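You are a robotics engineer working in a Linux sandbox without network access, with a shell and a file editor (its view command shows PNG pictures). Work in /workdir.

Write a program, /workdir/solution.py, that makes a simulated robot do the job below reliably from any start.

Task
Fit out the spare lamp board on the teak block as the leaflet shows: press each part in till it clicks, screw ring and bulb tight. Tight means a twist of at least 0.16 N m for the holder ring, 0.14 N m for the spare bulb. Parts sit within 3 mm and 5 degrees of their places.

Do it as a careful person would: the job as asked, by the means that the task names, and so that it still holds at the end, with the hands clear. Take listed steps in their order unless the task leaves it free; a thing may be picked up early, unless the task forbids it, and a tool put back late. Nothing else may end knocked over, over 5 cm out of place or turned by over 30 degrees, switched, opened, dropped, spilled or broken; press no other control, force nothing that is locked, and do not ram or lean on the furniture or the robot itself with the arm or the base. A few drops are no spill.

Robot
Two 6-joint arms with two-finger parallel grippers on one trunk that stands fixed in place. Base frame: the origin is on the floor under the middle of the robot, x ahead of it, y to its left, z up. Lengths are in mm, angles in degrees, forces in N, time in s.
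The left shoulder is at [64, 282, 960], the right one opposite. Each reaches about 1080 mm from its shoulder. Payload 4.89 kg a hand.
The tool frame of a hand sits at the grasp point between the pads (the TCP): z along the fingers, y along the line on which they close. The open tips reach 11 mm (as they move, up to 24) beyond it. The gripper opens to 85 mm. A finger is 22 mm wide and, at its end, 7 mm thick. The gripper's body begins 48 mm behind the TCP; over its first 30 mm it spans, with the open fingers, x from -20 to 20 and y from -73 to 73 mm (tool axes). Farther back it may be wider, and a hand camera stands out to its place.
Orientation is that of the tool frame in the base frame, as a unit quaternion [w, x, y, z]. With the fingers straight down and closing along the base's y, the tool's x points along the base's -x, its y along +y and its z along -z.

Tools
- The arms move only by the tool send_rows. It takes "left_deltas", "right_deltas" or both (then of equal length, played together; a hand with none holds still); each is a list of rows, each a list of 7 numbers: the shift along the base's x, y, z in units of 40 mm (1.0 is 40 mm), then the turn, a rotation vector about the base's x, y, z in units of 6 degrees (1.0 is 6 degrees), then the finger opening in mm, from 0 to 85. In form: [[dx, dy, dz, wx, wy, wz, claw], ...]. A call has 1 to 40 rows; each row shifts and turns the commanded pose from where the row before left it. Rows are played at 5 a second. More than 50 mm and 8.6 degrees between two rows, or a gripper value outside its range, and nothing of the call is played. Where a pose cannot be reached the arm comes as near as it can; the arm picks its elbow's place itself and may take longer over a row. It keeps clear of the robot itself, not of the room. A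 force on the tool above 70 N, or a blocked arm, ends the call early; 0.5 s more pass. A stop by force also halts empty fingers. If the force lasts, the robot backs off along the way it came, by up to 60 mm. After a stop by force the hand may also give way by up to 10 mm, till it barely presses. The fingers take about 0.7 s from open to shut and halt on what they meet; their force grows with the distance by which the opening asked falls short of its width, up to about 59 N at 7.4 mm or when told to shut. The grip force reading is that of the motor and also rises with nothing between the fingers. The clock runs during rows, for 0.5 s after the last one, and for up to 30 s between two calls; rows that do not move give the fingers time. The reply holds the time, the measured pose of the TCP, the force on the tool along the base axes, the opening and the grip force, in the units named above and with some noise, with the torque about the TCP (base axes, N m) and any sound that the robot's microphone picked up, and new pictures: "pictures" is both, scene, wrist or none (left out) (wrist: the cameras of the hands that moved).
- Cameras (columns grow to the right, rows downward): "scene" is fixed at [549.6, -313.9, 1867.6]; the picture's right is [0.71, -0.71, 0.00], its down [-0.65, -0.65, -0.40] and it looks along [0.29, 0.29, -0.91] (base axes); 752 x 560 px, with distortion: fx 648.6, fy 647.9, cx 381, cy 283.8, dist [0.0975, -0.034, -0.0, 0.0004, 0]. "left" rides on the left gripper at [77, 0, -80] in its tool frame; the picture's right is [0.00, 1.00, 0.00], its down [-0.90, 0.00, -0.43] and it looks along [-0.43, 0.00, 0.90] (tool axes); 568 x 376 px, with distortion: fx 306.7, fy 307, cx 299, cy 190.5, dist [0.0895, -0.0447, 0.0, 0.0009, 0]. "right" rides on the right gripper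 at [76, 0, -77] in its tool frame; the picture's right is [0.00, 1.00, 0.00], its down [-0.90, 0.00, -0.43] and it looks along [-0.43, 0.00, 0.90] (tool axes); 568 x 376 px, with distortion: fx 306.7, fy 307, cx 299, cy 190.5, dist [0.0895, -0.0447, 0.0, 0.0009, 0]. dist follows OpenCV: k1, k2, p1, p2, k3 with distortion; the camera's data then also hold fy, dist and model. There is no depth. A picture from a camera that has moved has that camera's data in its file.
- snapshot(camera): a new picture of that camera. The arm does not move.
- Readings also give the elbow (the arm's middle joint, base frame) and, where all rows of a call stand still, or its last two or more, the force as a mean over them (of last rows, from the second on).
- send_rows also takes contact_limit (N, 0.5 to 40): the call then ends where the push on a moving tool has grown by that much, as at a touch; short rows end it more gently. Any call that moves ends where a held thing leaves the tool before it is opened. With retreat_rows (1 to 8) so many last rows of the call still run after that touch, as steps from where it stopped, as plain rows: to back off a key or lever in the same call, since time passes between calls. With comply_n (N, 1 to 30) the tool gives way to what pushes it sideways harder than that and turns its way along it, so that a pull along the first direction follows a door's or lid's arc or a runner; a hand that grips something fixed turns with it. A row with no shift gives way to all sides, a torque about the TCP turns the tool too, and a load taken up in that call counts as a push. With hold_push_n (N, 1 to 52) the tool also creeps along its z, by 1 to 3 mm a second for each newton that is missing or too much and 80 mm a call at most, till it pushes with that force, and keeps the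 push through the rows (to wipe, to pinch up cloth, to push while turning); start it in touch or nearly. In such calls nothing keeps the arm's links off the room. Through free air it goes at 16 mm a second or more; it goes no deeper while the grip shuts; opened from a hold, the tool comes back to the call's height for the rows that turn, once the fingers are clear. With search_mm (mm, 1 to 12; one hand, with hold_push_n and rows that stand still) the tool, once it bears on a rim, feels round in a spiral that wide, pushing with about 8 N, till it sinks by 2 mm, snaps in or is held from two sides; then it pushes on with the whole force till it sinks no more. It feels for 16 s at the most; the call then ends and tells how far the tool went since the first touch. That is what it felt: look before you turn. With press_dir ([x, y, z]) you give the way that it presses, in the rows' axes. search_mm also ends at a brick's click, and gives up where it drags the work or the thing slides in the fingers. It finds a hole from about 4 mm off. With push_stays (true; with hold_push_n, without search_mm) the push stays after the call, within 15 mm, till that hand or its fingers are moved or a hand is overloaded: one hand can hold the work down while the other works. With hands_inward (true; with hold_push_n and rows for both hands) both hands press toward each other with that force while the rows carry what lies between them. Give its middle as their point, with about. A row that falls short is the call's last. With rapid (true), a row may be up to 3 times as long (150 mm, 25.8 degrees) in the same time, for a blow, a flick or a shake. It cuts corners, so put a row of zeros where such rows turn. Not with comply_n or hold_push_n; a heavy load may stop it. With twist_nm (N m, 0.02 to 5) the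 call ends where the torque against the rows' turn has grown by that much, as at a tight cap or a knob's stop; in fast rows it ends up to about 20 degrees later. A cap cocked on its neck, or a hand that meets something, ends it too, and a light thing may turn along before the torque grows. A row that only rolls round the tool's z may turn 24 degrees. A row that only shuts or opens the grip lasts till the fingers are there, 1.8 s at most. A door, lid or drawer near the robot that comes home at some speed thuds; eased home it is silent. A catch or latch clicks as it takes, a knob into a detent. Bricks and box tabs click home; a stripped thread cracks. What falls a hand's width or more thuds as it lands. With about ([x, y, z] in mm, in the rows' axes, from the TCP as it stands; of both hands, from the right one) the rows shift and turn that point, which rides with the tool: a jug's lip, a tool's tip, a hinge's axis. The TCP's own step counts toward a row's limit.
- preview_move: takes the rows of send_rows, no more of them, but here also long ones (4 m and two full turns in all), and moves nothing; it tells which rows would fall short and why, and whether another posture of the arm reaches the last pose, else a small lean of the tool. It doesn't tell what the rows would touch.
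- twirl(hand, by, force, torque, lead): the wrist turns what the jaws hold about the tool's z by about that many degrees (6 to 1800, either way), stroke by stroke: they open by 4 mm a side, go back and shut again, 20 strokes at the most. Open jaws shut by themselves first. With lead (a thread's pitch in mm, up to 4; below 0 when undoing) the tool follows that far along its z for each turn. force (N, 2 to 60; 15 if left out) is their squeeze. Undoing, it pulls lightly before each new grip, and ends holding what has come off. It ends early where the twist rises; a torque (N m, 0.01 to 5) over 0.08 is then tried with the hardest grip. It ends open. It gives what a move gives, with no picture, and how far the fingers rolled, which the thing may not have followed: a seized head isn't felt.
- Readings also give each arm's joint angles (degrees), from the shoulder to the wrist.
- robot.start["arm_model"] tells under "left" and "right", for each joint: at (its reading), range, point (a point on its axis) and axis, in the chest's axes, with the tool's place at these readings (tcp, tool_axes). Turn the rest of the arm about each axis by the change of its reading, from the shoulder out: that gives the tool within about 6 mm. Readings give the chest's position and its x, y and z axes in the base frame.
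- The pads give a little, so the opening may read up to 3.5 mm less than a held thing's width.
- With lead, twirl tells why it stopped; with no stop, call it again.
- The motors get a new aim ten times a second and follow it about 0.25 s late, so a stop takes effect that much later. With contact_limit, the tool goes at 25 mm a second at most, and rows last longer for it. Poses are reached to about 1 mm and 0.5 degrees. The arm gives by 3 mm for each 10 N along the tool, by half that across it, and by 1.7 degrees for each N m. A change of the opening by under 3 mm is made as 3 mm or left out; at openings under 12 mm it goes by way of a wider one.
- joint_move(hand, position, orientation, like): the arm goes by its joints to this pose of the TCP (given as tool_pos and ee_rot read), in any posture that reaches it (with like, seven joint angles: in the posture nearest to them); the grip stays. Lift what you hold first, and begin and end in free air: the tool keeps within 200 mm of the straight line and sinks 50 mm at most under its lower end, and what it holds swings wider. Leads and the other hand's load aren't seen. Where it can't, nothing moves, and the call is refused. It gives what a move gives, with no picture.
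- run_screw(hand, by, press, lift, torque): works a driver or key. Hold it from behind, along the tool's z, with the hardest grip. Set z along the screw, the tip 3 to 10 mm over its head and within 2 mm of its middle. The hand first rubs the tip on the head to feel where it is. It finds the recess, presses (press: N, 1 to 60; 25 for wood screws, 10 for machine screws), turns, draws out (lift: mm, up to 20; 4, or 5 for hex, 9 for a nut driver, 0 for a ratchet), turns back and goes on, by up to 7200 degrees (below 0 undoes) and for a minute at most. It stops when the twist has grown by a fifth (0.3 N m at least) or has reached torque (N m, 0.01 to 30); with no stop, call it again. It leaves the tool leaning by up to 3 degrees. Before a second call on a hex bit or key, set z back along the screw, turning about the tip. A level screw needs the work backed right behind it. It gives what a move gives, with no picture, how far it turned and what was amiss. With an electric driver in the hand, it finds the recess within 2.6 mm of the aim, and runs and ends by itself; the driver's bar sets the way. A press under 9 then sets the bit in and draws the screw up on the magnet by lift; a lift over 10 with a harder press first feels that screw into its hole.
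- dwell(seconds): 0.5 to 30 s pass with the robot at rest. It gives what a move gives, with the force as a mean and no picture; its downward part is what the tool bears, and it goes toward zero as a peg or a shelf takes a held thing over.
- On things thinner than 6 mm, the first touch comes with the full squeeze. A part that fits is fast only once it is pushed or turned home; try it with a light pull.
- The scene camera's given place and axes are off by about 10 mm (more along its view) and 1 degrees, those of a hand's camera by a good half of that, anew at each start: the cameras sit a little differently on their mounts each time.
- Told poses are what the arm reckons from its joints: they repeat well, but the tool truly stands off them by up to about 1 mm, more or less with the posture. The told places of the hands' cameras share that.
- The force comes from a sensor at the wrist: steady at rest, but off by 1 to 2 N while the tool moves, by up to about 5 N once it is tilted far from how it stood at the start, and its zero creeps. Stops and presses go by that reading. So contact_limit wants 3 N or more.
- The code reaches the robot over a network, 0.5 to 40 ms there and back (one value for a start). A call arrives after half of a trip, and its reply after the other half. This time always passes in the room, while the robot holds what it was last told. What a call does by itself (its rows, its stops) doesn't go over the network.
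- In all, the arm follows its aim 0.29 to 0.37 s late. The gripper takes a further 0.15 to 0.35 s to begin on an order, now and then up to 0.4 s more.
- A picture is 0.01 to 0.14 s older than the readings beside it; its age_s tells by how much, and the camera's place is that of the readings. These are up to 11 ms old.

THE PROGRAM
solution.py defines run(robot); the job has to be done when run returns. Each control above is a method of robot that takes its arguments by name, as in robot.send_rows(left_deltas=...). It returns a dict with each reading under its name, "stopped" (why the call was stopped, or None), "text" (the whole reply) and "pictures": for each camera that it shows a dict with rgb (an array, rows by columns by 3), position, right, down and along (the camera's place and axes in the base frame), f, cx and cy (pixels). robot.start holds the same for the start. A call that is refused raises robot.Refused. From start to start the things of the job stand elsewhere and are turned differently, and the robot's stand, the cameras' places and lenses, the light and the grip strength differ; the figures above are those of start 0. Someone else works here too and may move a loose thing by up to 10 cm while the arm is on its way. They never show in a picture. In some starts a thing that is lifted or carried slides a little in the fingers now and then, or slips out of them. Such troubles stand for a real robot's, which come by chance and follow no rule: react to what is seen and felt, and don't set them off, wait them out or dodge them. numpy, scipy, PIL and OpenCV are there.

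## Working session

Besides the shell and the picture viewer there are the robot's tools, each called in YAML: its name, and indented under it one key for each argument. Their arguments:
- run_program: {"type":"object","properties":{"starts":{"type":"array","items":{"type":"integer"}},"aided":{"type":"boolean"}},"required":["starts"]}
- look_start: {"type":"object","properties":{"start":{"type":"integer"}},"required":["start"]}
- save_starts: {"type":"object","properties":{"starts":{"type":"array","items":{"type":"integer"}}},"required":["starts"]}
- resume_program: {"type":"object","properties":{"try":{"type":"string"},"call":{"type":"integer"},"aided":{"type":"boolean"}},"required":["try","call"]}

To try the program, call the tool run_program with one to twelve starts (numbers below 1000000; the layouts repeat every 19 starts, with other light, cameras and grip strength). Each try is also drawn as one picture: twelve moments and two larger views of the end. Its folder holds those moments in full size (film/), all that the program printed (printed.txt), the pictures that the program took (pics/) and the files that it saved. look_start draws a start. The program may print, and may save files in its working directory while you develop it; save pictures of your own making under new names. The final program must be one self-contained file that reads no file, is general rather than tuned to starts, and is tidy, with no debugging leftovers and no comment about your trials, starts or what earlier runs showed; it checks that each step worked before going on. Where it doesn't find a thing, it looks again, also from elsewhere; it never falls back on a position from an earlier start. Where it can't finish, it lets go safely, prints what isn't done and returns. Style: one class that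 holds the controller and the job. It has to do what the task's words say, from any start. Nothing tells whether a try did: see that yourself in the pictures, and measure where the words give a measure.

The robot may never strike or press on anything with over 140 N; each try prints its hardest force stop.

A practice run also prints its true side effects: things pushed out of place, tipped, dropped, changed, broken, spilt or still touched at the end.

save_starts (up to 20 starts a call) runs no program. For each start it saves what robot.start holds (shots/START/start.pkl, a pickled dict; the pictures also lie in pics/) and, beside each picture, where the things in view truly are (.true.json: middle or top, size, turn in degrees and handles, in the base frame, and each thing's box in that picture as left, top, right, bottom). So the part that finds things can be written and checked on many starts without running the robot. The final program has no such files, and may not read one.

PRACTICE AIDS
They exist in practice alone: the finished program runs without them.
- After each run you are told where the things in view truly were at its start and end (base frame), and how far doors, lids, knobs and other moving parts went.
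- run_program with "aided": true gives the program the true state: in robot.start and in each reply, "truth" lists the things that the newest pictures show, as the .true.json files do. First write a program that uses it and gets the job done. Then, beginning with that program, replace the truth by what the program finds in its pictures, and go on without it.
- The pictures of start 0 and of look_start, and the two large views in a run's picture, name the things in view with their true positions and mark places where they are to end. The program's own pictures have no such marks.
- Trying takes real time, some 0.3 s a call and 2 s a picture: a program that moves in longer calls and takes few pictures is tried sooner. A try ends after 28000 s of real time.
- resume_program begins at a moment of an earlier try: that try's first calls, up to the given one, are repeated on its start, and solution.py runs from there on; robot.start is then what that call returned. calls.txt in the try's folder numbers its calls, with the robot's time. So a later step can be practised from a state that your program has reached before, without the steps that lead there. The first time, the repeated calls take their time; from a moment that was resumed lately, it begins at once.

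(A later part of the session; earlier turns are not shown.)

```bash
cd /workdir && cat src/l_job.py
```

```text
TABLE_GUESS = 760
SURVEY = (  # where the left camera looks (x, y), from how far, with which heading and pitch; the right mirrors it
    (680, 450, 300, 0, 5), (860, 430, 320, 0, 25), (780, 330, 300, 60, 15), (700, 150, 300, 0, 10),
    (860, 110, 320, 0, 25), (730, -20, 320, -90, 20), (730, 110, 300, -90, 10), (730, 230, 300, -90, 5),
    (730, 350, 300, -90, 5), (730, 470, 300, -90, 5))
BOARDS = ("switch board", "lamp board")
FLAT = np.diag([0, 0, 100, 1e8, 1e8, 0])
STEADY = np.diag([2, 2, 20, 3e6, 3e6, 1e3])
SEEN, SURE = 0.3, 0.45
ANY_SUPPORT = (0, BOARD_THICKNESS, BLOCK_HEIGHT)


class LampFitter:
    """Drives the robot, keeps track of the things on the table and does the job."""

    def __init__(self, robot):
        self.robot = robot
        self.hand, self.opening, self.load, self.last = "right", 85.0, None, None
        self.clicks = self.tries = self.surveys = 0
        self.headroom, self.astray = 20, True
        self.note(robot.start)
        self.cameras = {}
        self.table = TABLE_GUESS
        self.room = np.full(ROOM.size, TABLE_GUESS, np.float32)
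        self.bare = np.zeros(ROOM.size, np.uint8)
        self.places = {}
        self.loose = []
        self.fitted = []
        self.waiting = list(SEATS)
        self.random = np.random.default_rng(0)

    # ------------------------------------------------------------ moving

    def note(self, reply):
        self.reply = reply
        self.tools = {hand: pose(reply[f"{hand}_tool_pos"],
                                 Rotation.from_quat(np.roll(reply[f"{hand}_ee_rot"], -1)).as_matrix()) for hand in HANDS}
        self.clicks += any(line.startswith("heard") and ("snap" in line or "click" in line)
                           for line in reply.get("text", "").splitlines())

    @property
    def tool(self):
        return self.tools[self.hand]

    @property
    def gap(self):
        return self.reply[f"{self.hand}_finger_gap"]

    def send(self, rows, **options):
        """Plays rows with the working hand and watches what it holds; tells why the call stopped, if it did."""
        rows = [[*map(float, row), float(self.opening)] for row in rows]
        self.note(self.robot.send_rows(**{f"{self.hand}_deltas": rows}, **options))
        stopped = self.reply["stopped"] or ""
        if self.load and "left the tool" in stopped:
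            self.note(self.robot.dwell(seconds=1))
        if self.load and self.gap < self.load.width - 6:
            part, place = self.load.part, self.tool @ self.load.grip
            part.place, self.load = shifted(place, (self.table + 20 - place[2, 3]) * Z), None
            raise RuntimeError(f"the {part.kind} slipped out of the fingers")
        return stopped

    def rows_to(self, goals, step):
        rows, here = [], self.tool
        for there in goals:
            shift, spin = there[:3, 3] - here[:3, 3], turn_vector(there[:3, :3] @ here[:3, :3].T)
            count = int(max(norm(shift) / step, norm(spin) / 8.4)) + 1
            rows += [np.r_[shift / 40, spin / 6] / count] * count
            here = there
        return rows

    def move(self, *goals, step=30, rest=1):
        """Moves through free air. After a push the arm's aim lies off its place, so it may take a second go."""
        for _ in range(3):
            rows = self.rows_to(goals, step) + [np.zeros(6)] * rest
            stops = (self.send(rows[first:first + 40]) for first in range(0, len(rows), 40))
            stopped = next(filter(None, stops), "")
            if stopped and "left the tool" not in stopped:
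                self.headroom += 20
                raise RuntimeError(f"a move was stopped: {stopped}")
            away = [norm((self.tool - goal)[:3, 3]) for goal in goals]
            if away[-1] < 4:
                return
            goals = goals[np.argmin(away):]
        if away[-1] > 12:
            raise RuntimeError("the arm fell short of its goal")

    def feel(self, goal, force, step=4.5):
        """Moves gently toward a goal; tells how far short of it a touch stopped the hand."""
        stopped = self.send(self.rows_to([goal], step)[:40], contact_limit=force)
        return norm((self.tool - goal)[:3, 3]) if stopped else 0.0

    def ease(self):
        """Takes a push off the tool: at a touch the arm gives way till it barely presses."""
        self.feel(shifted(self.tool, -6 * Z), 3, 1.5)

    def roll(self, angle, step, **options):
        """Rolls the tool round its z; tells why that stopped, if it did."""
        count = int(abs(angle) / step) + 1
        return self.send([np.r_[0, 0, 0, self.tool[:3, 2] * angle / count / 6]] * count, **options)

    def rise(self, height):
        self.move(moved(self.hand, self.tool, height * Z), step=15, rest=0)

    def set_fingers(self, opening):
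        self.opening = opening
        self.send(np.zeros((3, 6)))

    def travel(self, goal, opening=None, rest=1):
        """Goes to a pose over everything that stands on the table."""
        self.opening = self.opening if opening is None else opening
        points = hand_points(*sorted((round(self.gap), round(self.opening))))[:, :3]
        if self.load:
            points = np.vstack([points, carry(self.load.grip, SHAPES[self.load.part.kind].points[::9])])
        self.move(*route(self.hand, self.tool, goal, self.ground(), points, self.headroom), rest=rest)

    def park(self):
        self.travel(pose((400, 520 * SIDE[self.hand], 1050), DOWN), 85, rest=0)

    def work_with(self, hand):
        if self.hand != hand:
            self.park()
        self.hand = hand

    def idle_costs(self):
        """A small cost for each hand that is not at work."""
        return np.array([0.4 * (hand != self.hand) for hand in HANDS])

    # ------------------------------------------------------------ what stands where

    def riders(self):
        """The fitted parts, in the block's axes."""
        return [(SHAPES[part.kind], part.offset) for part in self.fitted]

    def furniture(self):
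        things = [(SHAPES[kind], place) for kind, place in self.places.items()]
        return things + [(shape, self.places["block"] @ offset) for shape, offset in self.riders()]

    def things(self, without=None):
        """All known things that are not in the hand."""
        return self.furniture() + [(SHAPES[part.kind], part.place) for part in self.loose
                                   if part is not without and not (self.load and part is self.load.part)]

    def around(self, part):
        return near(SHAPES[part.kind], part.place, self.things(part))

    def ground(self, without=None):
        return make_ground(self.room, self.things(without))

    def supports(self):
        """The level tops on which a part may be set down."""
        tops = [(cv2.resize(self.bare, GROUND.size[::-1], interpolation=cv2.INTER_NEAREST) > 0, self.table)]
        for board in BOARDS:
            inside = np.abs(carry(inverse(self.places[board]), GROUND.points + self.table * Z)) < SHAPES[board].hull.max(0)
            tops.append((inside[..., :2].all(-1), self.table + BOARD_THICKNESS))
        return tops

    def seat_place(self, seat):
        """Where a part is to end, going by where its host truly sits."""
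        offset = seat.place
        for host in self.fitted:
            if host.kind == seat.host:
                offset = shifted(offset, (host.offset - host.seat.place)[:3, 3] * [1, 1, 0])
        return self.places["block"] @ offset

    # ------------------------------------------------------------ looking

    def snapshot(self):
        return self.robot.snapshot(camera=self.hand)["pictures"][self.hand]

    def look(self):
        camera, picture = self.cameras[self.hand], self.snapshot()
        self.tools[self.hand] = told_pose(picture) @ inverse(camera.place)
        view = make_view(picture, self.tool, self.gap, camera.mount)
        view.palette, view.cast = camera.palette, camera.cast
        return view

    def sweep(self, hand):
        """Pictures of one half of the table; the first sweep also calibrates the hand's camera."""
        self.work_with(hand)
        shots = []
        for station in SURVEY:
            x, y, distance, heading, pitch = station + min(self.surveys, 1) * self.random.uniform(-1, 1, 5) * [25, 40, 0, 20, 5]
            goal = looking_at(np.array([x, y * SIDE[hand], TABLE_GUESS]), distance, heading * SIDE[hand], pitch)
            self.travel(moved(hand, goal, 0 * Z), 85)
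            shots.append((self.snapshot(), self.tool, self.gap))
        if hand not in self.cameras:
            mount, table, _ = calibrate([make_view(*shot, np.eye(4)) for shot in shots], TABLE_GUESS)
            places = np.array([inverse(tool) @ told_pose(picture) for picture, tool, _ in shots])
            place = pose(places[:, :3, 3].mean(0), Rotation.from_matrix(places[:, :3, :3]).mean().as_matrix())
            self.cameras[hand] = Record(mount=mount, table=table, place=place, cast=np.zeros(3))
        return [make_view(*shot, self.cameras[hand].mount) for shot in shots]

    def tune_colours(self, sweeps):
        """Takes each camera's colour cast from the pine boards, once their places are known."""
        for hand, views in sweeps.items():
            camera = self.cameras[hand]
            if self.places:
                spots = np.vstack([carry(self.places[board], SHAPES[board].skin[SHAPES[board].skin[:, 5] > 0.9, :3][::7])
                                   for board in BOARDS])
                shown = [(view, spots[in_sight(spots, view, ())]) for view in views]
                colours = np.vstack([sample(view.rgb, pixels_of(view, points)) for view, points in shown if len(points)])
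                camera.cast = np.median(tints(colours[None])[0], 0) - TINTS["pine"][0]
            camera.palette = make_palette(views, camera.cast, doubt=not self.places)
            for view in views:
                view.palette, view.cast = camera.palette, camera.cast

    def survey(self):
        """Looks the whole table over: the block, the boards, the loose parts and the height of all else."""
        sweeps = {hand: self.sweep(hand) for hand in HANDS}
        views = sum(sweeps.values(), [])
        self.surveys += 1
        if not self.places:
            self.table = np.mean([camera.table for camera in self.cameras.values()])
        self.tune_colours(sweeps)
        field = evidence(views, make_area((500, -560), (1050, 560), 5), self.table, [BOARD_THICKNESS, BLOCK_HEIGHT])
        for kind in ("block", *BOARDS):
            guesses = candidates(kind, field, 1)[0][:1] + ([self.places[kind]] if kind in self.places else [])
            fits = [refine(SHAPES[kind], guess, views_of(guess, views, 6), (6, 4, 3, 2, 1.5, 1), hold=FLAT,
                           riders=self.riders() if kind == "block" else ()) for guess in guesses]
            self.places[kind] = max(fits, key=lambda fit: fit[1])[0]
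        self.table, self.astray = self.places["block"][2, 3] - BLOCK_HEIGHT / 2, False
        self.tune_colours(sweeps)
        seat = self.waiting[0]
        hints = [*self.loose, Record(kind="bulb", place=self.places["lamp board"] @ pose(BULB_IN_CUP)),
                 Record(kind=seat.kind, place=shifted(self.seat_place(seat), seat.slack * Z))]
        self.loose = discover([seat.kind for seat in self.waiting], views, make_area((480, -620), (1040, 660), 2.5),
                              self.table, self.furniture(), hints, ANY_SUPPORT[:2 if self.surveys == 1 else 3])
        heights, bare = room_heights(views, self.table, self.things())
        self.room = (heights + self.table).astype(np.float32)
        self.bare = cv2.erode(cv2.morphologyEx(bare.astype(np.uint8), cv2.MORPH_CLOSE, disc(4)), disc(2))

    def close_ups(self, part, hand=None):
        """Two pictures of a part from well apart."""
        target = part.place[:3, 3]
        tools, costs = viewpoints(target, self.ground(part), SHAPES[part.kind].radius)
        sights = (tools @ CAMERA)[:, :3, 3] - target
        parallel = (np.maximum(65 - angle_between(sights[:, None], sights), 0) / 18) ** 2
        costs = costs + self.random.uniform(0, 0.3, costs.shape) + self.idle_costs()[:, None]
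        totals = []
        for name, cost in zip(HANDS, costs):
            rolls = roll_of(name, tools)
            turning = np.abs(rolls - roll_of(name, self.tools[name]))[:, None] + np.abs(rolls - rolls[:, None])
            totals.append(cost + cost[:, None] + parallel + turning / 200 + 20 * (hand not in (None, name)))
        which, *pair = np.unravel_index(np.argmin(totals), np.shape(totals))
        if not np.isfinite(np.min(totals)):
            raise RuntimeError(f"the cameras cannot get near the {part.kind}")
        self.work_with(HANDS[which])
        views = []
        for tool in tools[pair]:
            self.travel(tool, 85)
            views.append(self.look())
        return views

    def refit_block(self, views, screens=()):
        """Corrects the block's place, which a push may have shifted; tells whether the pictures bear it out."""
        def fitted(guess, *reaches):
            return refine(BLOCK, guess, views, (*reaches, 5, 3, 2, 1.5, 1, 1), screens, STEADY, self.riders())

        old, pivot = self.places["block"], self.waiting[0].place
        place, found = fitted(old)
        if found < SEEN or norm(carry(place - old, BLOCK.hull)).max() > 4:
            turned = [old @ pivot @ pose(rotation=turn(angle * Z)) @ inverse(pivot) for angle in (0, 4, -4, 9, -9)]
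            place, found = max([(place, found), fitted(place), *(fitted(guess, 12, 9, 7) for guess in turned)],
                               key=lambda fit: fit[1])
        self.astray = found < 0.22
        if not self.astray:
            self.places["block"] = place
        return not self.astray

    def guesses_at_seat(self, part):
        """How a part that is about at its seat may rest in it."""
        seat = self.waiting[0]
        place = self.seat_place(seat)
        if norm((part.place - place)[:2, 3]) > 20:
            return []
        return [shifted(place, height * Z) for height in {0, seat.slack, (seat.slack + seat.depth) / 2}]

    def locate(self, part, hand=None):
        """Measures a part's place from close by; gives the pictures, or None where the part is not there."""
        shape = SHAPES[part.kind]
        for _ in range(3):
            aim, views = part.place[:3, 3], self.close_ups(part, hand)
            if (np.abs(carry(inverse(self.places["block"]), aim)) < BLOCK.hull.max(0))[:2].all():
                self.refit_block(views, [(shape, part.place)])
            screens = self.around(part)
            rough = refine(shape, part.place, views, (9, 7, 5), screens)[0]
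            fit = best_reading(shape, [part.place, rough, *self.guesses_at_seat(part)], views, screens)
            if fit.score < SURE:
                area = make_area(aim - 130, aim + 130, 2.5)
                for other in discover([part.kind], views, area, self.table, self.things(part), (), ANY_SUPPORT):
                    fit = other if other.score > fit.score + 0.04 else fit
< truncated lines 294-328 >
...pports()))
            total = take + chain(part.kind, goal, stops, ground)[:, None]
        if not np.isfinite(total.min()):
            raise RuntimeError(f"there is no way to take the {part.kind} to its seat")
        play, hand, place, hold = np.unravel_index(total.argmin(), total.shape)
        part.place, width = places[place], holds.widths[hold]
        return Record(hand=HANDS[hand], tool=holds.poses[hold], width=width, opening=min(width + plays[play], 85),
                      stops=stops, cost=total.min())

    def pick(self, part, plan, views):
        shape, screens = SHAPES[part.kind], self.around(part)
        goal = part.place @ plan.tool
        upward = unit(Z - goal[2, 1] * goal[:3, 1])
        self.travel(moved(self.hand, goal, 40 * upward), plan.opening, rest=2)
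        view = self.look()
        fit = settle(shape, part.place, [*views, view, view], screens, (3, 2, 1.5, 1))
        if score_of(shape, fit.place, [view], screens) < 0.5 * SEEN:
            raise RuntimeError(f"the {part.kind} is no longer where it was")
        part.place, goal = fit.place, fit.place @ plan.tool
        self.move(moved(self.hand, goal, 20 * upward), step=15, rest=0)
        if self.feel(goal, 6) > 2.5:
            raise RuntimeError(f"the fingers met something on their way to the {part.kind}")
        before = self.tool
        self.set_fingers(plan.width - 9)
        if not -4.5 < self.gap - plan.width < 2.5:
            self.set_fingers(plan.opening)
            raise RuntimeError(f"the fingers did not get a proper hold of the {part.kind}")
        slide = (inverse(goal) @ before)[:3, 3] * [1, 0, 1]
        self.load = Record(part=part, width=plan.width, grip=inverse(plan.tool @ pose(slide)), stops=plan.stops,
                           source=before, misses=0)
        self.move(moved(self.hand, self.tool, 20 * upward), step=10, rest=0)
        self.rise(25)

    def next_stop(self, seat):
        """Where to let go of the held part, given how it lies in the fingers: at its seat, if any, or on the way."""
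        load, ground, hand = self.load, self.ground(), HANDS.index(self.hand)
        hold = make_holds([(inverse(load.grip), load.width, 0)])
        goal = entry_stop(seat, self.seat_place(seat))
        entries = [goal] if load.misses < 2 else []
        if not load.stops and not any(np.isfinite(stop_costs(hold, stop, ground)[hand].min()) for stop in entries):
            load.stops = resting_places(seat.kind, free_spots(seat.kind, ground, self.supports()))
            chain(seat.kind, goal, load.stops, ground)
        offers = [(stop_costs(hold, stop, ground)[hand, :, 0], stop) for stop in entries + load.stops]
        costs, stop = min(offers, key=lambda offer: offer[0].min(), default=(np.array([np.inf]), None))
        if not np.isfinite(costs.min()):
            raise RuntimeError(f"there is no place to set the {seat.kind} down")
        return stop.places[costs.argmin()], stop.final

    def holding_at(self, place, height=0.0):
        """The tool's pose that brings the held part over a place."""
        return moved(self.hand, place @ inverse(self.load.grip), height * Z)

    def let_go(self):
        load, self.load = self.load, None
        load.part.place = self.tool @ load.grip
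        self.set_fingers(min(load.width + 8, 85))
        self.rise(35)

    def set_down(self, place):
        """Sets the held part on a level top; tells whether it did."""
        grip = self.load.grip
        self.travel(self.holding_at(place, 25), rest=2)
        self.regard_load(self.look())
        if self.has_slid(grip):
            return False
        self.move(self.holding_at(place, 6), step=10, rest=0)
        self.feel(self.holding_at(place, -4), 3.5, 2.5)
        self.let_go()
        return True

    def has_slid(self, grip):
        change = self.load.grip @ inverse(grip)
        return norm(change[:3, 3]) > 2.5 or norm(turn_vector(change[:3, :3])) > 5

    def line_up(self, place):
        """Nudges the hand till the held part's foot is right over that of a place; the joints move in small jumps."""
        foot = -SHAPES[self.load.part.kind].middle
        for _ in range(8):
            off = carry(place - self.tool @ self.load.grip, foot) * [1, 1, 0]
            if norm(off) < 0.3:
                return
            self.send([np.r_[0.7 * off / 40, self.random.normal(0, 0.05, 3) / 6], np.zeros(6)])

    def sink(self, place, least):
        """Lowers the held part straight to a place, working it past a rim; tells whether it got down to a height."""
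        def height():
            return (self.tool @ self.load.grip - place)[2, 3]

        self.feel(shifted(self.tool, -height() * Z), 5)
        if height() > 1.5:
            self.feel(shifted(self.tool, -(height() + 6) * Z), 12, 1.5)
        if height() > least:
            self.send(np.zeros((3, 6)), hold_push_n=10, search_mm=4, press_dir=[0, 0, -1])
            self.ease()
        return height() <= least

    def enter(self, seat, place):
        """Guides the held part into its seat and lets it go there; tells whether it did."""
        part, grip = self.load.part, self.load.grip
        entry = inverse(self.seat_place(seat)) @ place
        depth = seat.depth - entry[2, 3]
        self.travel(self.holding_at(place, depth + 25), rest=2)
        for _ in range(4):
            view = self.look()
            self.regard_load(view)
            if self.has_slid(grip):
                return False
            if not self.refit_block([view], [(SHAPES[part.kind], self.tool @ self.load.grip)]):
                raise RuntimeError("the block is no longer where it was")
            place = self.seat_place(seat) @ entry
            if norm((self.holding_at(place, depth + 3) - self.tool)[:3, 3]) < 1.5:
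                break
            self.move(self.holding_at(place, depth + 3), step=10, rest=2)
        self.line_up(place)
        if not self.sink(place, depth - 3.5):
            self.load.misses += 1
            self.rise(20)
            return False
        self.let_go()
        part.seated = True
        return True

    def deliver(self, seat):
        """Takes the held part to its seat, or a stop nearer to it."""
        for _ in range(6):
            place, final = self.next_stop(seat)
            if self.enter(seat, place) if final else self.set_down(place):
                return
        raise RuntimeError(f"the {seat.kind} keeps sliding in the fingers")

    def sits_in(self, part, seat):
        """Whether a part has entered its seat the right way round."""
        offsets = inverse(self.seat_place(seat)) @ alike(part.kind, part.place)
        offset = offsets[offsets[:, 0, 0].argmax()]
        foot = carry(offset, -SHAPES[part.kind].middle) + SHAPES[part.kind].middle
        return norm(foot[:2]) < 4 and -4 < foot[2] < seat.depth - 2 and norm(turn_vector(offset[:3, :3])) < 18

    def best_hold(self, part, holds, place, play):
        """Takes the hand that best reaches one of some holds on a part; gives the tool's pose and the opening."""
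        costs = hold_costs(holds, place[None], self.ground(part), play, rise=3)[:, 0] + self.idle_costs()[:, None]
        costs += self.tries * self.random.uniform(0, 0.3, costs.shape)
        if not np.isfinite(costs.min()):
            raise RuntimeError(f"neither hand reaches the {part.kind}")
        hand, hold = np.unravel_index(costs.argmin(), costs.shape)
        self.work_with(HANDS[hand])
        return place @ holds.poses[hold], holds.widths[hold]

    def press(self, part, seat):
        """Presses a part home with the fingertips; tells whether it clicked and went all the way down."""
        place = self.seat_place(seat)
        height = np.clip((part.place - place)[2, 3], 0, seat.depth)
        tool, opening = self.best_hold(part, presses(part.kind), shifted(place, 2 * Z), 0)
        home = shifted(tool, -2 * Z)
        self.travel(moved(self.hand, home, (height + 10) * Z), opening, rest=3)
        if not self.feel(shifted(home, -5 * Z), 4, 3):
            self.clicks = 0
            raise RuntimeError(f"the {part.kind} is not in its seat")
        for force in PUSHES:
            if self.send(np.zeros((6, 6)), hold_push_n=force, press_dir=[0, 0, -1]) or self.clicks:
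                break
        proud = (self.tool - home)[2, 3]
        self.rise(30)
        part.presses += proud < 1.5
        return proud < 3.5 and self.clicks > 0 or part.presses > 2

    def free_rolls(self, part, tool, width):
        """The widest span through which the wrist can roll at a pose."""
        rolls = np.arange(-140, 141, 10)
        tools = tool_at(self.hand, *np.broadcast_to(tool[:3, [3, 2]].T[:, None], (2, len(rolls), 3)), rolls)
        points = hand_points(width, width + 12)
        spans, count = ndimage.label((clearance(self.ground(part), carry(tools, points[:, :3])) > points[:, 3]).all(1))
        rolls = rolls[spans == np.bincount(spans)[1:].argmax() + 1] if count else []
        if len(rolls) < 5:
            raise RuntimeError(f"there is no room to turn the {part.kind}")
        return rolls[0], rolls[-1]

    def stroke(self, width, angle, step):
        """Grips and turns, pressing down so that the block keeps still; tells whether the twist rose to tight."""
        self.set_fingers(width - 9)
        if abs(self.gap - width) > 5:
            self.set_fingers(width + 12)
            raise RuntimeError("the fingers did not get a proper hold for screwing")
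        self.send(np.zeros((4, 6)), hold_push_n=SCREW_PUSH)
        tight = "torque" in self.roll(angle, step, hold_push_n=SCREW_PUSH, twist_nm=TIGHT)
        if tight:
            self.roll(20, 5, hold_push_n=SCREW_PUSH, twist_nm=2 * TIGHT)
        self.ease()
        self.set_fingers(width + 12)
        return tight

    def screw(self, part, seat):
        """Screws a part down; tells whether the twist rose to tight at the end of its thread."""
        place = self.seat_place(seat)
        height = np.clip((part.place - place)[2, 3], 0, seat.slack + 3)
        tool, width = self.best_hold(part, twists(part.kind), shifted(place, height * Z), 10)
        first, last = self.free_rolls(part, shifted(tool, -height * Z), width)
        tool = tool_at(self.hand, tool[:3, 3], tool[:3, 2], first)
        self.travel(moved(self.hand, tool, 25 * Z), width + 12)
        if self.feel(tool, 6) > 3:
            raise RuntimeError(f"the fingers met something on their way to the {part.kind}")
        tight, turned = False, 0
        while not tight and turned < 2 * THREAD:
            self.roll(first - roll_of(self.hand, self.tool), 20)
            self.move(shifted(tool, -min(turned / 360 * seat.pitch, height) * Z), rest=0)
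            tight = self.stroke(width, last - first, 7.1 if turned < 1.3 * THREAD else 16)
            turned += wrap(roll_of(self.hand, self.tool) - first - 160) + 160
        self.rise(40)
        down = self.locate(part, self.hand) and (part.place - self.seat_place(seat))[2, 3] < 2.5
        return tight and (down or turned > 0.9 * THREAD)

    def recover(self):
        """Puts back whatever the hand holds, or failing that lowers it till it bears; then draws back."""
        for way_back in (True, False):
            try:
                if self.load and way_back:
                    self.rise(20)
                    self.travel(moved(self.hand, self.load.source, 25 * Z))
                    self.feel(shifted(self.load.source, -Z), 4)
                elif self.load:
                    self.feel(shifted(self.tool, -170 * Z), 4)
                return self.let_go() if self.load else self.rise(40)
            except (RuntimeError, self.robot.Refused) as trouble:
                print(f"while drawing back: {trouble}")

    # ------------------------------------------------------------ the steps

    def choose(self, seat):
        """The loose part for a seat: of several alike, the one in work or else the one that is easiest to take."""
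        def trouble(part):
            if part.seated or self.sits_in(part, seat):
                return -np.inf
            costs = hold_costs(grips(part.kind), alike(part.kind, part.place), self.ground(part), 14)
            return min(costs.min(), 8) + 3 * part.tries - 5 * (part is self.last)

        parts = [part for part in self.loose if part.kind == seat.kind]
        self.last = min(parts, key=trouble) if len(parts) > 1 else next(iter(parts), None)
        return self.last

    def fasten(self, part, seat):
        """Presses or screws a part home and counts it among the fitted ones."""
        offset = np.clip((inverse(self.places["block"]) @ part.place - seat.place)[:3, 3], -0.6, 0.6) * [1, 1, 0]
        if not (self.screw if seat.pitch else self.press)(part, seat):
            raise RuntimeError(f"the {part.kind} is not fast yet")
        part.seat, part.offset = seat, shifted(seat.place, offset)
        self.loose = [other for other in self.loose if other is not part]
        self.fitted.append(part)

    def advance(self, seat):
        """Looks at the part for a seat and takes the next step with it; tells whether it is fitted."""
        part = None if self.astray else self.choose(seat)
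        views = part and self.locate(part)
        if self.astray or not (views or part and part.seated):
            self.survey()
            return False
        if not views or self.sits_in(part, seat) or self.clicks and not seat.pitch:
            self.fasten(part, seat)
            return True
        plan = self.plan_pick(part, seat)
        if plan.hand != self.hand:
            views = self.locate(part, plan.hand)
            plan = views and self.plan_pick(part, seat)
        if plan:
            self.work_with(plan.hand)
            part.seated = False
            self.pick(part, plan, views)
            self.deliver(seat)
        return False

    def fit(self, seat):
        """Keeps at one seat till its part is fitted, or it seems hopeless."""
        self.clicks = self.tries = 0
        surveys = self.surveys
        for _ in range(16):
            try:
                if self.advance(seat):
                    return True
            except (RuntimeError, self.robot.Refused) as trouble:
                print(f"{seat.kind}: {trouble}")
                self.tries += 1
                if self.last:
                    self.last.tries, self.last.seated = self.last.tries + 1, False
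                self.recover()
            if self.surveys > surveys + 4:
                break
        return False

    def run(self):
        while self.waiting and self.fit(self.waiting[0]):
            self.waiting.pop(0)
        try:
            self.park()
        except (RuntimeError, self.robot.Refused) as trouble:
            print(f"while drawing back: {trouble}")
        missing = [seat.kind for seat in self.waiting]
        print("Not fitted: " + ", ".join(missing) if missing else "The lamp board is fitted out.")


def run(robot):
    LampFitter(robot).run()
```

```bash
cd /workdir && sed -n 288,332p src/l_job.py && cat src/k_seats.py && cat dev.py && cat sm.py lg.py build.sh; ls resume.txt 2>/dev/null
```

```text
            rough = refine(shape, part.place, views, (9, 7, 5), screens)[0]
            fit = best_reading(shape, [part.place, rough, *self.guesses_at_seat(part)], views, screens)
            if fit.score < SURE:
                area = make_area(aim - 130, aim + 130, 2.5)
                for other in discover([part.kind], views, area, self.table, self.things(part), (), ANY_SUPPORT):
                    fit = other if other.score > fit.score + 0.04 else fit
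            if fit.score < SEEN:
                return None
            part.place, part.score = fit.place, fit.score
            if norm(part.place[:3, 3] - aim) < 30:
                return views
        return None

    def regard_load(self, view):
        """Measures how the held part lies in the fingers, where it may have slid."""
        shape, grip = SHAPES[self.load.part.kind], self.load.grip
        axes = np.kron(np.eye(2), self.tool[:3, :3])
        hold = axes @ np.diag([15, 300, 15, 3e5, 1e4, 3e5]) @ axes.T
        slides = [(0, 0, 0), (5, 0, 0), (-5, 0, 0), (0, 6, 0), (0, 0, 12), (0, 0, -12)]
        pads = pose((tip_reach(self.load.width) - 5) * Z)
        fits = [settle(shape, self.tool @ pads @ small_move([x, 0, z, 0, angle, 0]) @ inverse(pads) @ grip, [view],
                       reaches=(6, 4, 3, 2, 1.5, 1.5), hold=hold) for x, z, angle in slides]
        fits[0].score *= 1.15
        best = max(fits, key=lambda fit: fit.score)
        if best.score < 0.2:
            raise RuntimeError(f"the {self.load.part.kind} does not lie in the fingers as it should")
        self.load.grip = inverse(self.tool) @ best.place
        return fits

    # ------------------------------------------------------------ handling

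    def plan_pick(self, part, seat):
        """The hand, hold and opening that begin the best way of a part to its seat, and the stops on that way."""
        holds, ground, places = grips(part.kind), self.ground(part), alike(part.kind, part.place)
        plays = (14, 8)
        take = np.array([hold_costs(holds, places, ground, play) + (14 - play) / 5 for play in plays])
        take += self.idle_costs()[:, None, None] + self.tries * self.random.uniform(0, 0.7, take.shape)
        goal, stops = entry_stop(seat, self.seat_place(seat)), []
        total = take + chain(part.kind, goal, stops, ground)[:, None]
        if not total.min() < take.min() + HOP + 1:
            stops = resting_places(part.kind, free_spots(part.kind, ground, self.supports()))
            total = take + chain(part.kind, goal, stops, ground)[:, None]
        if not np.isfinite(total.min()):
            raise RuntimeError(f"there is no way to take the {part.kind} to its seat")
        play, hand, place, hold = np.unravel_index(total.argmin(), total.shape)


# ---------------------------------------------------------------- the job

def make_seat(kind, x, y, bottom, rim, host=None, slack=1.0, pitch=0.0):
    """A part's place on the block; heights count from the block's top.

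    rim is where its foot first meets its host, and slack how high it rests before it is fastened.
    """
    place = pose(np.array([x, y, BLOCK_HEIGHT / 2 + bottom]) + SHAPES[kind].middle)
    return Record(kind=kind, place=place, depth=rim - bottom, host=host, slack=slack, pitch=pitch)


SEATS = (
    make_seat("switch", -103, -39, -16, 0), make_seat("switch", -63, -39, -16, 0), make_seat("switch", -23, -39, -16, 0),
    make_seat("socket", 90, -39, -16, 0), make_seat("regulator", 27, -39, -16, 0),
    make_seat("holder", 35, 38, -12, 0), make_seat("fuse base", -50, 38, -16, 0), make_seat("lens", -103, 38, -14, 0),
    make_seat("carrier", -50, 38, 5, 15, "fuse base"), make_seat("cap", 27, -39, 11.7, 21, "regulator", 1.5),
    make_seat("ring", 35, 38, 8, 32, "holder", slack=6, pitch=2),
    make_seat("adaptor", 90, -39, 2.8, 18, "socket"),
    make_seat("bulb", 35, 38, 12, 32, "holder", slack=11, pitch=3.6))


BULB_IN_CUP = (49, 70, 47)
PUSHES = (16, 25, 34, 43, 52)
TIGHT, SCREW_PUSH, THREAD = 0.26, 12, 1080


def entry_stop(seat, place):
    """The stop at which a part is let go in its seat: as deep as the fingers have room."""
    rises = np.arange(seat.slack, seat.depth - 5.4, 1.5)
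    places = np.vstack([shifted(alike(seat.kind, place), rise * Z) for rise in rises])
    costs = 1.5 * ((rises - seat.slack) / (seat.depth - seat.slack - 3)) ** 2
    return Record(places=places, costs=np.repeat(costs, len(places) // len(rises)), final=True)


# ---- development harness (not part of the final program)
import os, pickle, time, json, traceback
np.set_printoptions(precision=1, suppress=True, linewidth=200)
cv2.setNumThreads(1)
NAME={'switch insert':'switch','fan regulator':'regulator','regulator cap':'cap','fuse base':'fuse base','fuse carrier':'carrier','pilot lens':'lens','socket insert':'socket','two pin adaptor':'adaptor','batten holder':'holder','holder ring':'ring','spare bulb':'bulb','teak switch block':'block','switch parts board':'switch board','lamp parts board':'lamp board'}
def six(T): return np.r_[T[:3,3],turn_vector(T[:3,:3])]
def tl(T): return f"t{angle_between(T[:3,2],-Z):.0f}{'lo' if T[2,0]<-.05 else 'hi'}"
class Proxy:
    def __init__(s,r,n=0): s.r=r; s.n=n; s.start=r.start; s.Refused=r.Refused; s.t=0; s.truth=[]; s.f=open('log.txt','a',buffering=1)
    def __getattr__(s,name):
        def call(**k):
            s.n+=1
            try: o=getattr(s.r,name)(**k)
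            except s.Refused as e: s.log(f"REFUSED {name} {e}"); raise
            s.t=o.get('time_s',s.t)
            if name=='snapshot': s.truth=o.get('truth') or []
            ex=[l for l in o['text'].split('\n') if l and not l.startswith(('left_','right_','chest','time_s','truth','stopped','stops so')) and 'joints allow' not in l] if name!='snapshot' else []
            opts={a:b for a,b in k.items() if 'deltas' not in a}
            if name!='snapshot' and (opts or ex or o['stopped']):
                h=k.get('hand') or ('left' if 'left_deltas' in k else 'right')
                s.log(f"      {name} {opts} {o[h+'_tool_pos']} F{o[h+'_wrist_force']} M{o[h+'_wrist_torque'][2]} g{o[h+'_finger_gap']} {(o['stopped'] or '')[:150]} {ex or ''}")
            return o
        return call
    def log(s,m): s.f.write(f"{s.n:4d} {s.t:5.0f} {m}\n")
def overlay(v,items,name,r=None):
    sc=2; im=cv2.resize(v.rgb,None,fx=sc,fy=sc,interpolation=cv2.INTER_CUBIC)
    for k,(shape,T) in enumerate(items):
        ln=sighted(shape,T,v,items[:k]+items[k+1:])
        for p in (pixels_of(v,carry(T,ln.points))+.5)*sc-.5: cv2.circle(im,(int(p[0]*16),int(p[1]*16)),13,(0,255,0) if k==0 else (0,255,255),-1,cv2.LINE_AA,4)
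    cv2.imwrite(name,im[...,::-1],[cv2.IMWRITE_JPEG_QUALITY,80])
class Dev(LampFitter):
    STATE=('hand','opening','clicks','surveys','table','room','bare','places','loose','fitted','waiting','last','tries','headroom','astray')
    def L(s,m): s.robot.log(m)
    def err(s,kind,T):
        c=[t for t in s.robot.truth if NAME.get(t['name'])==kind]
        if not c: return ''
        t=min(c,key=lambda t:norm(T[:3,3]-t['centre'])); e=T[:3,3]-t['centre']; dt=angle_between(T[:3,2],Z)-t['tilt']
        if kind=='ring' and abs(dt)>90: dt=180-angle_between(T[:3,2],Z)-t['tilt']
        dy=wrap(np.degrees(np.arctan2(T[1,0],T[0,0]))-t['yaw']) if t['tilt']<45 and SHAPES[kind].folds==1 else 0
        return f" err{e} {dt:.0f} {dy:.0f}"+(' WRONG' if norm(e)>3.5 or abs(dt)>6 or abs(dy)>6 else '')
    def look(s):
        v=super().look(); v.n=s.robot.n
        pickle.dump(dict(n=v.n,hand=s.hand,tool=s.tool,gap=s.gap,jpg=cv2.imencode('.png',v.rgb)[1],truth=s.robot.truth,view={k:getattr(v,k) for k in('told','pose','fx','fy','cx','cy','lens')},places=dict(s.places),table=s.table,riders=[(p.kind,p.offset) for p in s.fitted],load=s.load and (s.load.part.kind,s.load.grip,s.load.width),loose=[(p.kind,p.place) for p in s.loose]),open(f'v/{v.n:04d}.pkl','wb'))
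        return v
    def survey(s):
        t=time.process_time(); super().survey()
        s.L(f"survey cpu{time.process_time()-t:.0f} tables {[round(float(c.table),1) for c in s.cameras.values()]} block {six(s.places['block'])} "+' '.join(f"{p.kind[:4]}{p.score:.2f}" for p in s.loose)+f" missing {len(s.waiting)-len(s.loose)}")
        pickle.dump(s.cameras,open('cameras.pkl','wb'))
    def locate(s,part,hand=None):
        old=part.place; views=super().locate(part,hand)
        s.L(f"  locate {part.kind} {s.hand} "+(f"{part.place[:3,3]} up{part.place[2,:3].round(2).tolist()} score {part.score:.2f} moved {norm((part.place-old)[:3,3]):.1f} {angle_between(part.place[:3,2],old[:3,2]):.0f}deg"+(f" rocker {rocker_evidence(part.place,views,s.around(part)):.0f}" if part.kind=='switch' else '') if views else 'LOST')+s.err(part.kind,part.place))
        return views
    def sits_in(s,part,seat):
        r=super().sits_in(part,seat); o=inverse(s.seat_place(seat))@alike(part.kind,part.place); o=o[o[:,0,0].argmax()]
        if norm(o[:3,3])<40: s.L(f"  sits {r} {six(o)}")
        return r
    def plan_pick(s,part,seat):
        t=time.process_time(); p=super().plan_pick(part,seat); s.L(f"  plan {p.hand} {tl(part.place@p.tool)} w{p.width} open{p.opening} cost {p.cost:.1f} stops {len(p.stops)} cpu{time.process_time()-t:.1f}"); return p
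    def pick(s,part,plan,views):
        old=part.place
        try: super().pick(part,plan,views)
        finally: s.L(f"  pick gap {s.gap} hover-correction {six(inverse(old)@part.place)}")
        s.load.first=s.load.grip
    def next_stop(s,seat):
        place,final=super().next_stop(seat); s.L(f"  stop {'SEAT' if final else 'hop'} {place[:3,3]} up{place[2,:3].round(1).tolist()} {tl(place@inverse(s.load.grip))}"+(f" depth {seat.depth-(place-s.seat_place(seat))[2,3]:.1f}" if final else '')); return place,final
    def regard_load(s,v):
        fits=super().regard_load(v); g,f=s.load.grip,s.load.first
        s.L(f"    load d{(g-f)[:3,3]} r{turn_vector(g[:3,:3]@f[:3,:3].T)} scores {[round(x.score,2) for x in fits]}"+s.err(s.load.part.kind,s.tool@g))
    def refit_block(s,views,screens=()):
        old=s.places['block']; r=super().refit_block(views,screens); new=s.places['block']; q=s.waiting[0].place[:3,3]
        s.L(f"    block {r} found {refine(BLOCK,new,views,(1,),screens,STEADY,s.riders())[1]:.2f} d{carry(new,q)-carry(old,q)} r{turn_vector(new[:3,:3]@old[:3,:3].T).round(2).tolist()}"+s.err('block',new)); return r
    def line_up(s,place):
        n=s.robot.n; super().line_up(place); s.L(f"    lined up in {s.robot.n-n} off {carry(place-s.tool@s.load.grip,-SHAPES[s.load.part.kind].middle)}")
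    def sink(s,place,least):
        n=s.robot.n; r=super().sink(place,least); s.L(f"    sink {r} calls {s.robot.n-n} at {(s.tool@s.load.grip-place)[:3,3]} least {least:.1f}"); return r
    def feel(s,goal,force,step=4.5):
        r=super().feel(goal,force,step)
        if r: s.L(f"    feel short {r:.1f} off {(s.tool-goal)[:3,3]}")
        return r
    def stroke(s,w,a,step):
        r0=roll_of(s.hand,s.tool); r=super().stroke(w,a,step); s.L(f"    stroke {r} {r0:.0f}>{roll_of(s.hand,s.tool):.0f} of {a}"); return r
    def advance(s,seat):
        pickle.dump({k:getattr(s,k) for k in s.STATE},open(f'st/{s.robot.n:04d}.pkl','wb'))
        s.L(f"advance {seat.kind}")
        try: return super().advance(seat)
        except RuntimeError as e: s.L(f"TROUBLE {e}"); raise
    def fit(s,seat):
        t=s.robot.t; ok=super().fit(seat); s.L(f"{'DONE' if ok else 'FAILED'} {seat.kind} {s.robot.t-t:.0f}s cpu {time.process_time():.0f}")
        if not ok:
            s.failed+=1
            if s.last: s.last.tries=99
        return ok or s.failed<2
    def verdict(s):
        T=s.robot.snapshot(camera='scene').get('truth')
        if not T: return
        b=[t for t in T if NAME.get(t['name'])=='block'][0]; B=pose(b['centre'],turn(b['yaw']*Z)); out=[]
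        for seat in SEATS:
            P=B@seat.place; c=[t for t in T if NAME.get(t['name'])==seat.kind]
            if not c: out.append(seat.kind+' unseen'); continue
            t=min(c,key=lambda t:norm(P[:3,3]-t['centre'])); e=t['centre']-P[:3,3]; f=SHAPES[seat.kind].folds
            dy=wrap((t['yaw']-b['yaw'])*f)/f if f else 0; tilt=min(t['tilt'],180-t['tilt']) if seat.kind=='ring' else t['tilt']
            if norm(e[:2])>2.5 or abs(e[2])>0.9 or abs(dy)>3 or tilt>3: out.append(f"{seat.kind} {e} yaw {dy:.0f} tilt {tilt}")
        b0=[t for t in s.robot.start['truth'] if NAME.get(t['name'])=='block'][0]
        s.L(f"VERDICT {out or 'all in place'} block moved {norm(np.subtract(b['centre'],b0['centre'])):.0f} turned {wrap(b['yaw']-b0['yaw']):.0f}")
def run(robot):
    for d in('v','st'): os.makedirs(d,exist_ok=True)
    job=Dev(Proxy(robot)); job.failed=0
    import builtins; globals()['print']=lambda *a: job.L('PRINT '+' '.join(map(str,a))[:60]) if 'drawing' in str(a) or 'itted' in str(a) else None
    try:
        if robot.start['time_s']>1:
            src,n,steps=open('/workdir/resume.txt').read().split(); job.robot.n=int(n)
            job.cameras=pickle.load(open(f'/workdir/runs/{src}/cameras.pkl','rb')); pickle.dump(job.cameras,open('cameras.pkl','wb'))
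            for k,v in pickle.load(open(f'/workdir/runs/{src}/st/{int(n):04d}.pkl','rb')).items(): setattr(job,k,v)
            if 'left_tool_pos' not in robot.start: job.note(job.robot.dwell(seconds=.5))
            for k in range(int(steps)):
                if job.waiting: job.fit(job.waiting[0]); job.waiting.pop(0)
        else: job.run(); job.verdict()
    except Exception: job.L('CRASH '+traceback.format_exc())
    import resource; job.L(f"END cpu {time.process_time():.0f} MB {resource.getrusage(0).ru_maxrss//1024}")
import sys,re,glob
for d in sorted(sum([glob.glob(f'/workdir/runs/{a}*') for a in sys.argv[1:]],[]),key=lambda d:(d.split('_')[0],int(d.split('start')[1]))):
    out=[]; cur=[]; t=n=0
    for l in open(d+'/log.txt'):
        m=re.match(r' *(\d+) +(\d+) +(.*)',l)
        if not m: cur.append(l.strip()[:100]); continue
        n,t,x=int(m[1]),int(m[2]),m[3]
        if x.startswith('survey'): cur.append(f"SURVEY(m{x.split()[-1]})" if x[-2:]!=' 0' or n>60 else '')
        elif x.startswith('stop hop'): cur.append('h')
        elif x.startswith('sink'):
            c=int(x.split()[3]); cur.append({1:'',2:'p'}.get(c,'S') if 'True' in x else f'MISS@{n}')
        elif x.startswith('TROUBLE'): cur.append(f"<{n}:{re.sub(r'\bthe ','',x[8:])[:44]}>")
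        elif 'LOST' in x: cur.append(f'LOST@{n}')
        elif 'WRONG' in x: cur.append(f'W{x.split()[0][:3]}@{n}')
        elif 'passed its limit' in x: cur.append(f'70N@{n}')
        elif 'thud' in x or 'crack' in x: cur.append(f'{re.search("thud|crack",x)[0]}@{n}')
        elif x.startswith(('DONE','FAILED')):
            cur=[c for c in cur if c]
            if cur or x[0]=='F': out.append(('FAILED ' if x[0]=='F' else '')+x.split()[1][:4]+':'+','.join(cur))
            cur=[]
        elif x.startswith(('VERDICT','END','CRASH','REFUSED','PRINT w')): cur.append(x[:200])
    print(d.split('/')[-1],f't{t} n{n}',' | '.join(out),' '.join(cur))
import sys,re
def short(l):
    l=re.sub(r'stopped in row (\d+) \(\w+ hand\): the force on the tool changed.*?(\[\'|$)',r'TOUCH\1 \2',l.rstrip('\n'))
    l=l.replace("'press_dir': [0, 0, -1]",'').replace('send_rows ','').replace("'contact_limit'",'cl').replace("'hold_push_n'",'push').replace('the commanded pose is now the measured one','')
    return re.sub(r' +',' ',l)[:210]
run=sys.argv[1]; a=int(sys.argv[2]) if len(sys.argv)>2 else 0; b=int(sys.argv[3]) if len(sys.argv)>3 else 99999; pat=sys.argv[4] if len(sys.argv)>4 else '.'
for l in open(f'/workdir/runs/{run}/log.txt'):
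    m=re.match(r' *(\d+) ',l)
    if (not m or a<=int(m.group(1))<=b) and re.search(pat,l): print(short(l))
#!/bin/bash
cd /workdir; if [ "$1" = final ]; then cat src/*.py > solution.py; else cat src/*.py dev.py > solution.py; fi; python -m py_compile solution.py && echo built
```

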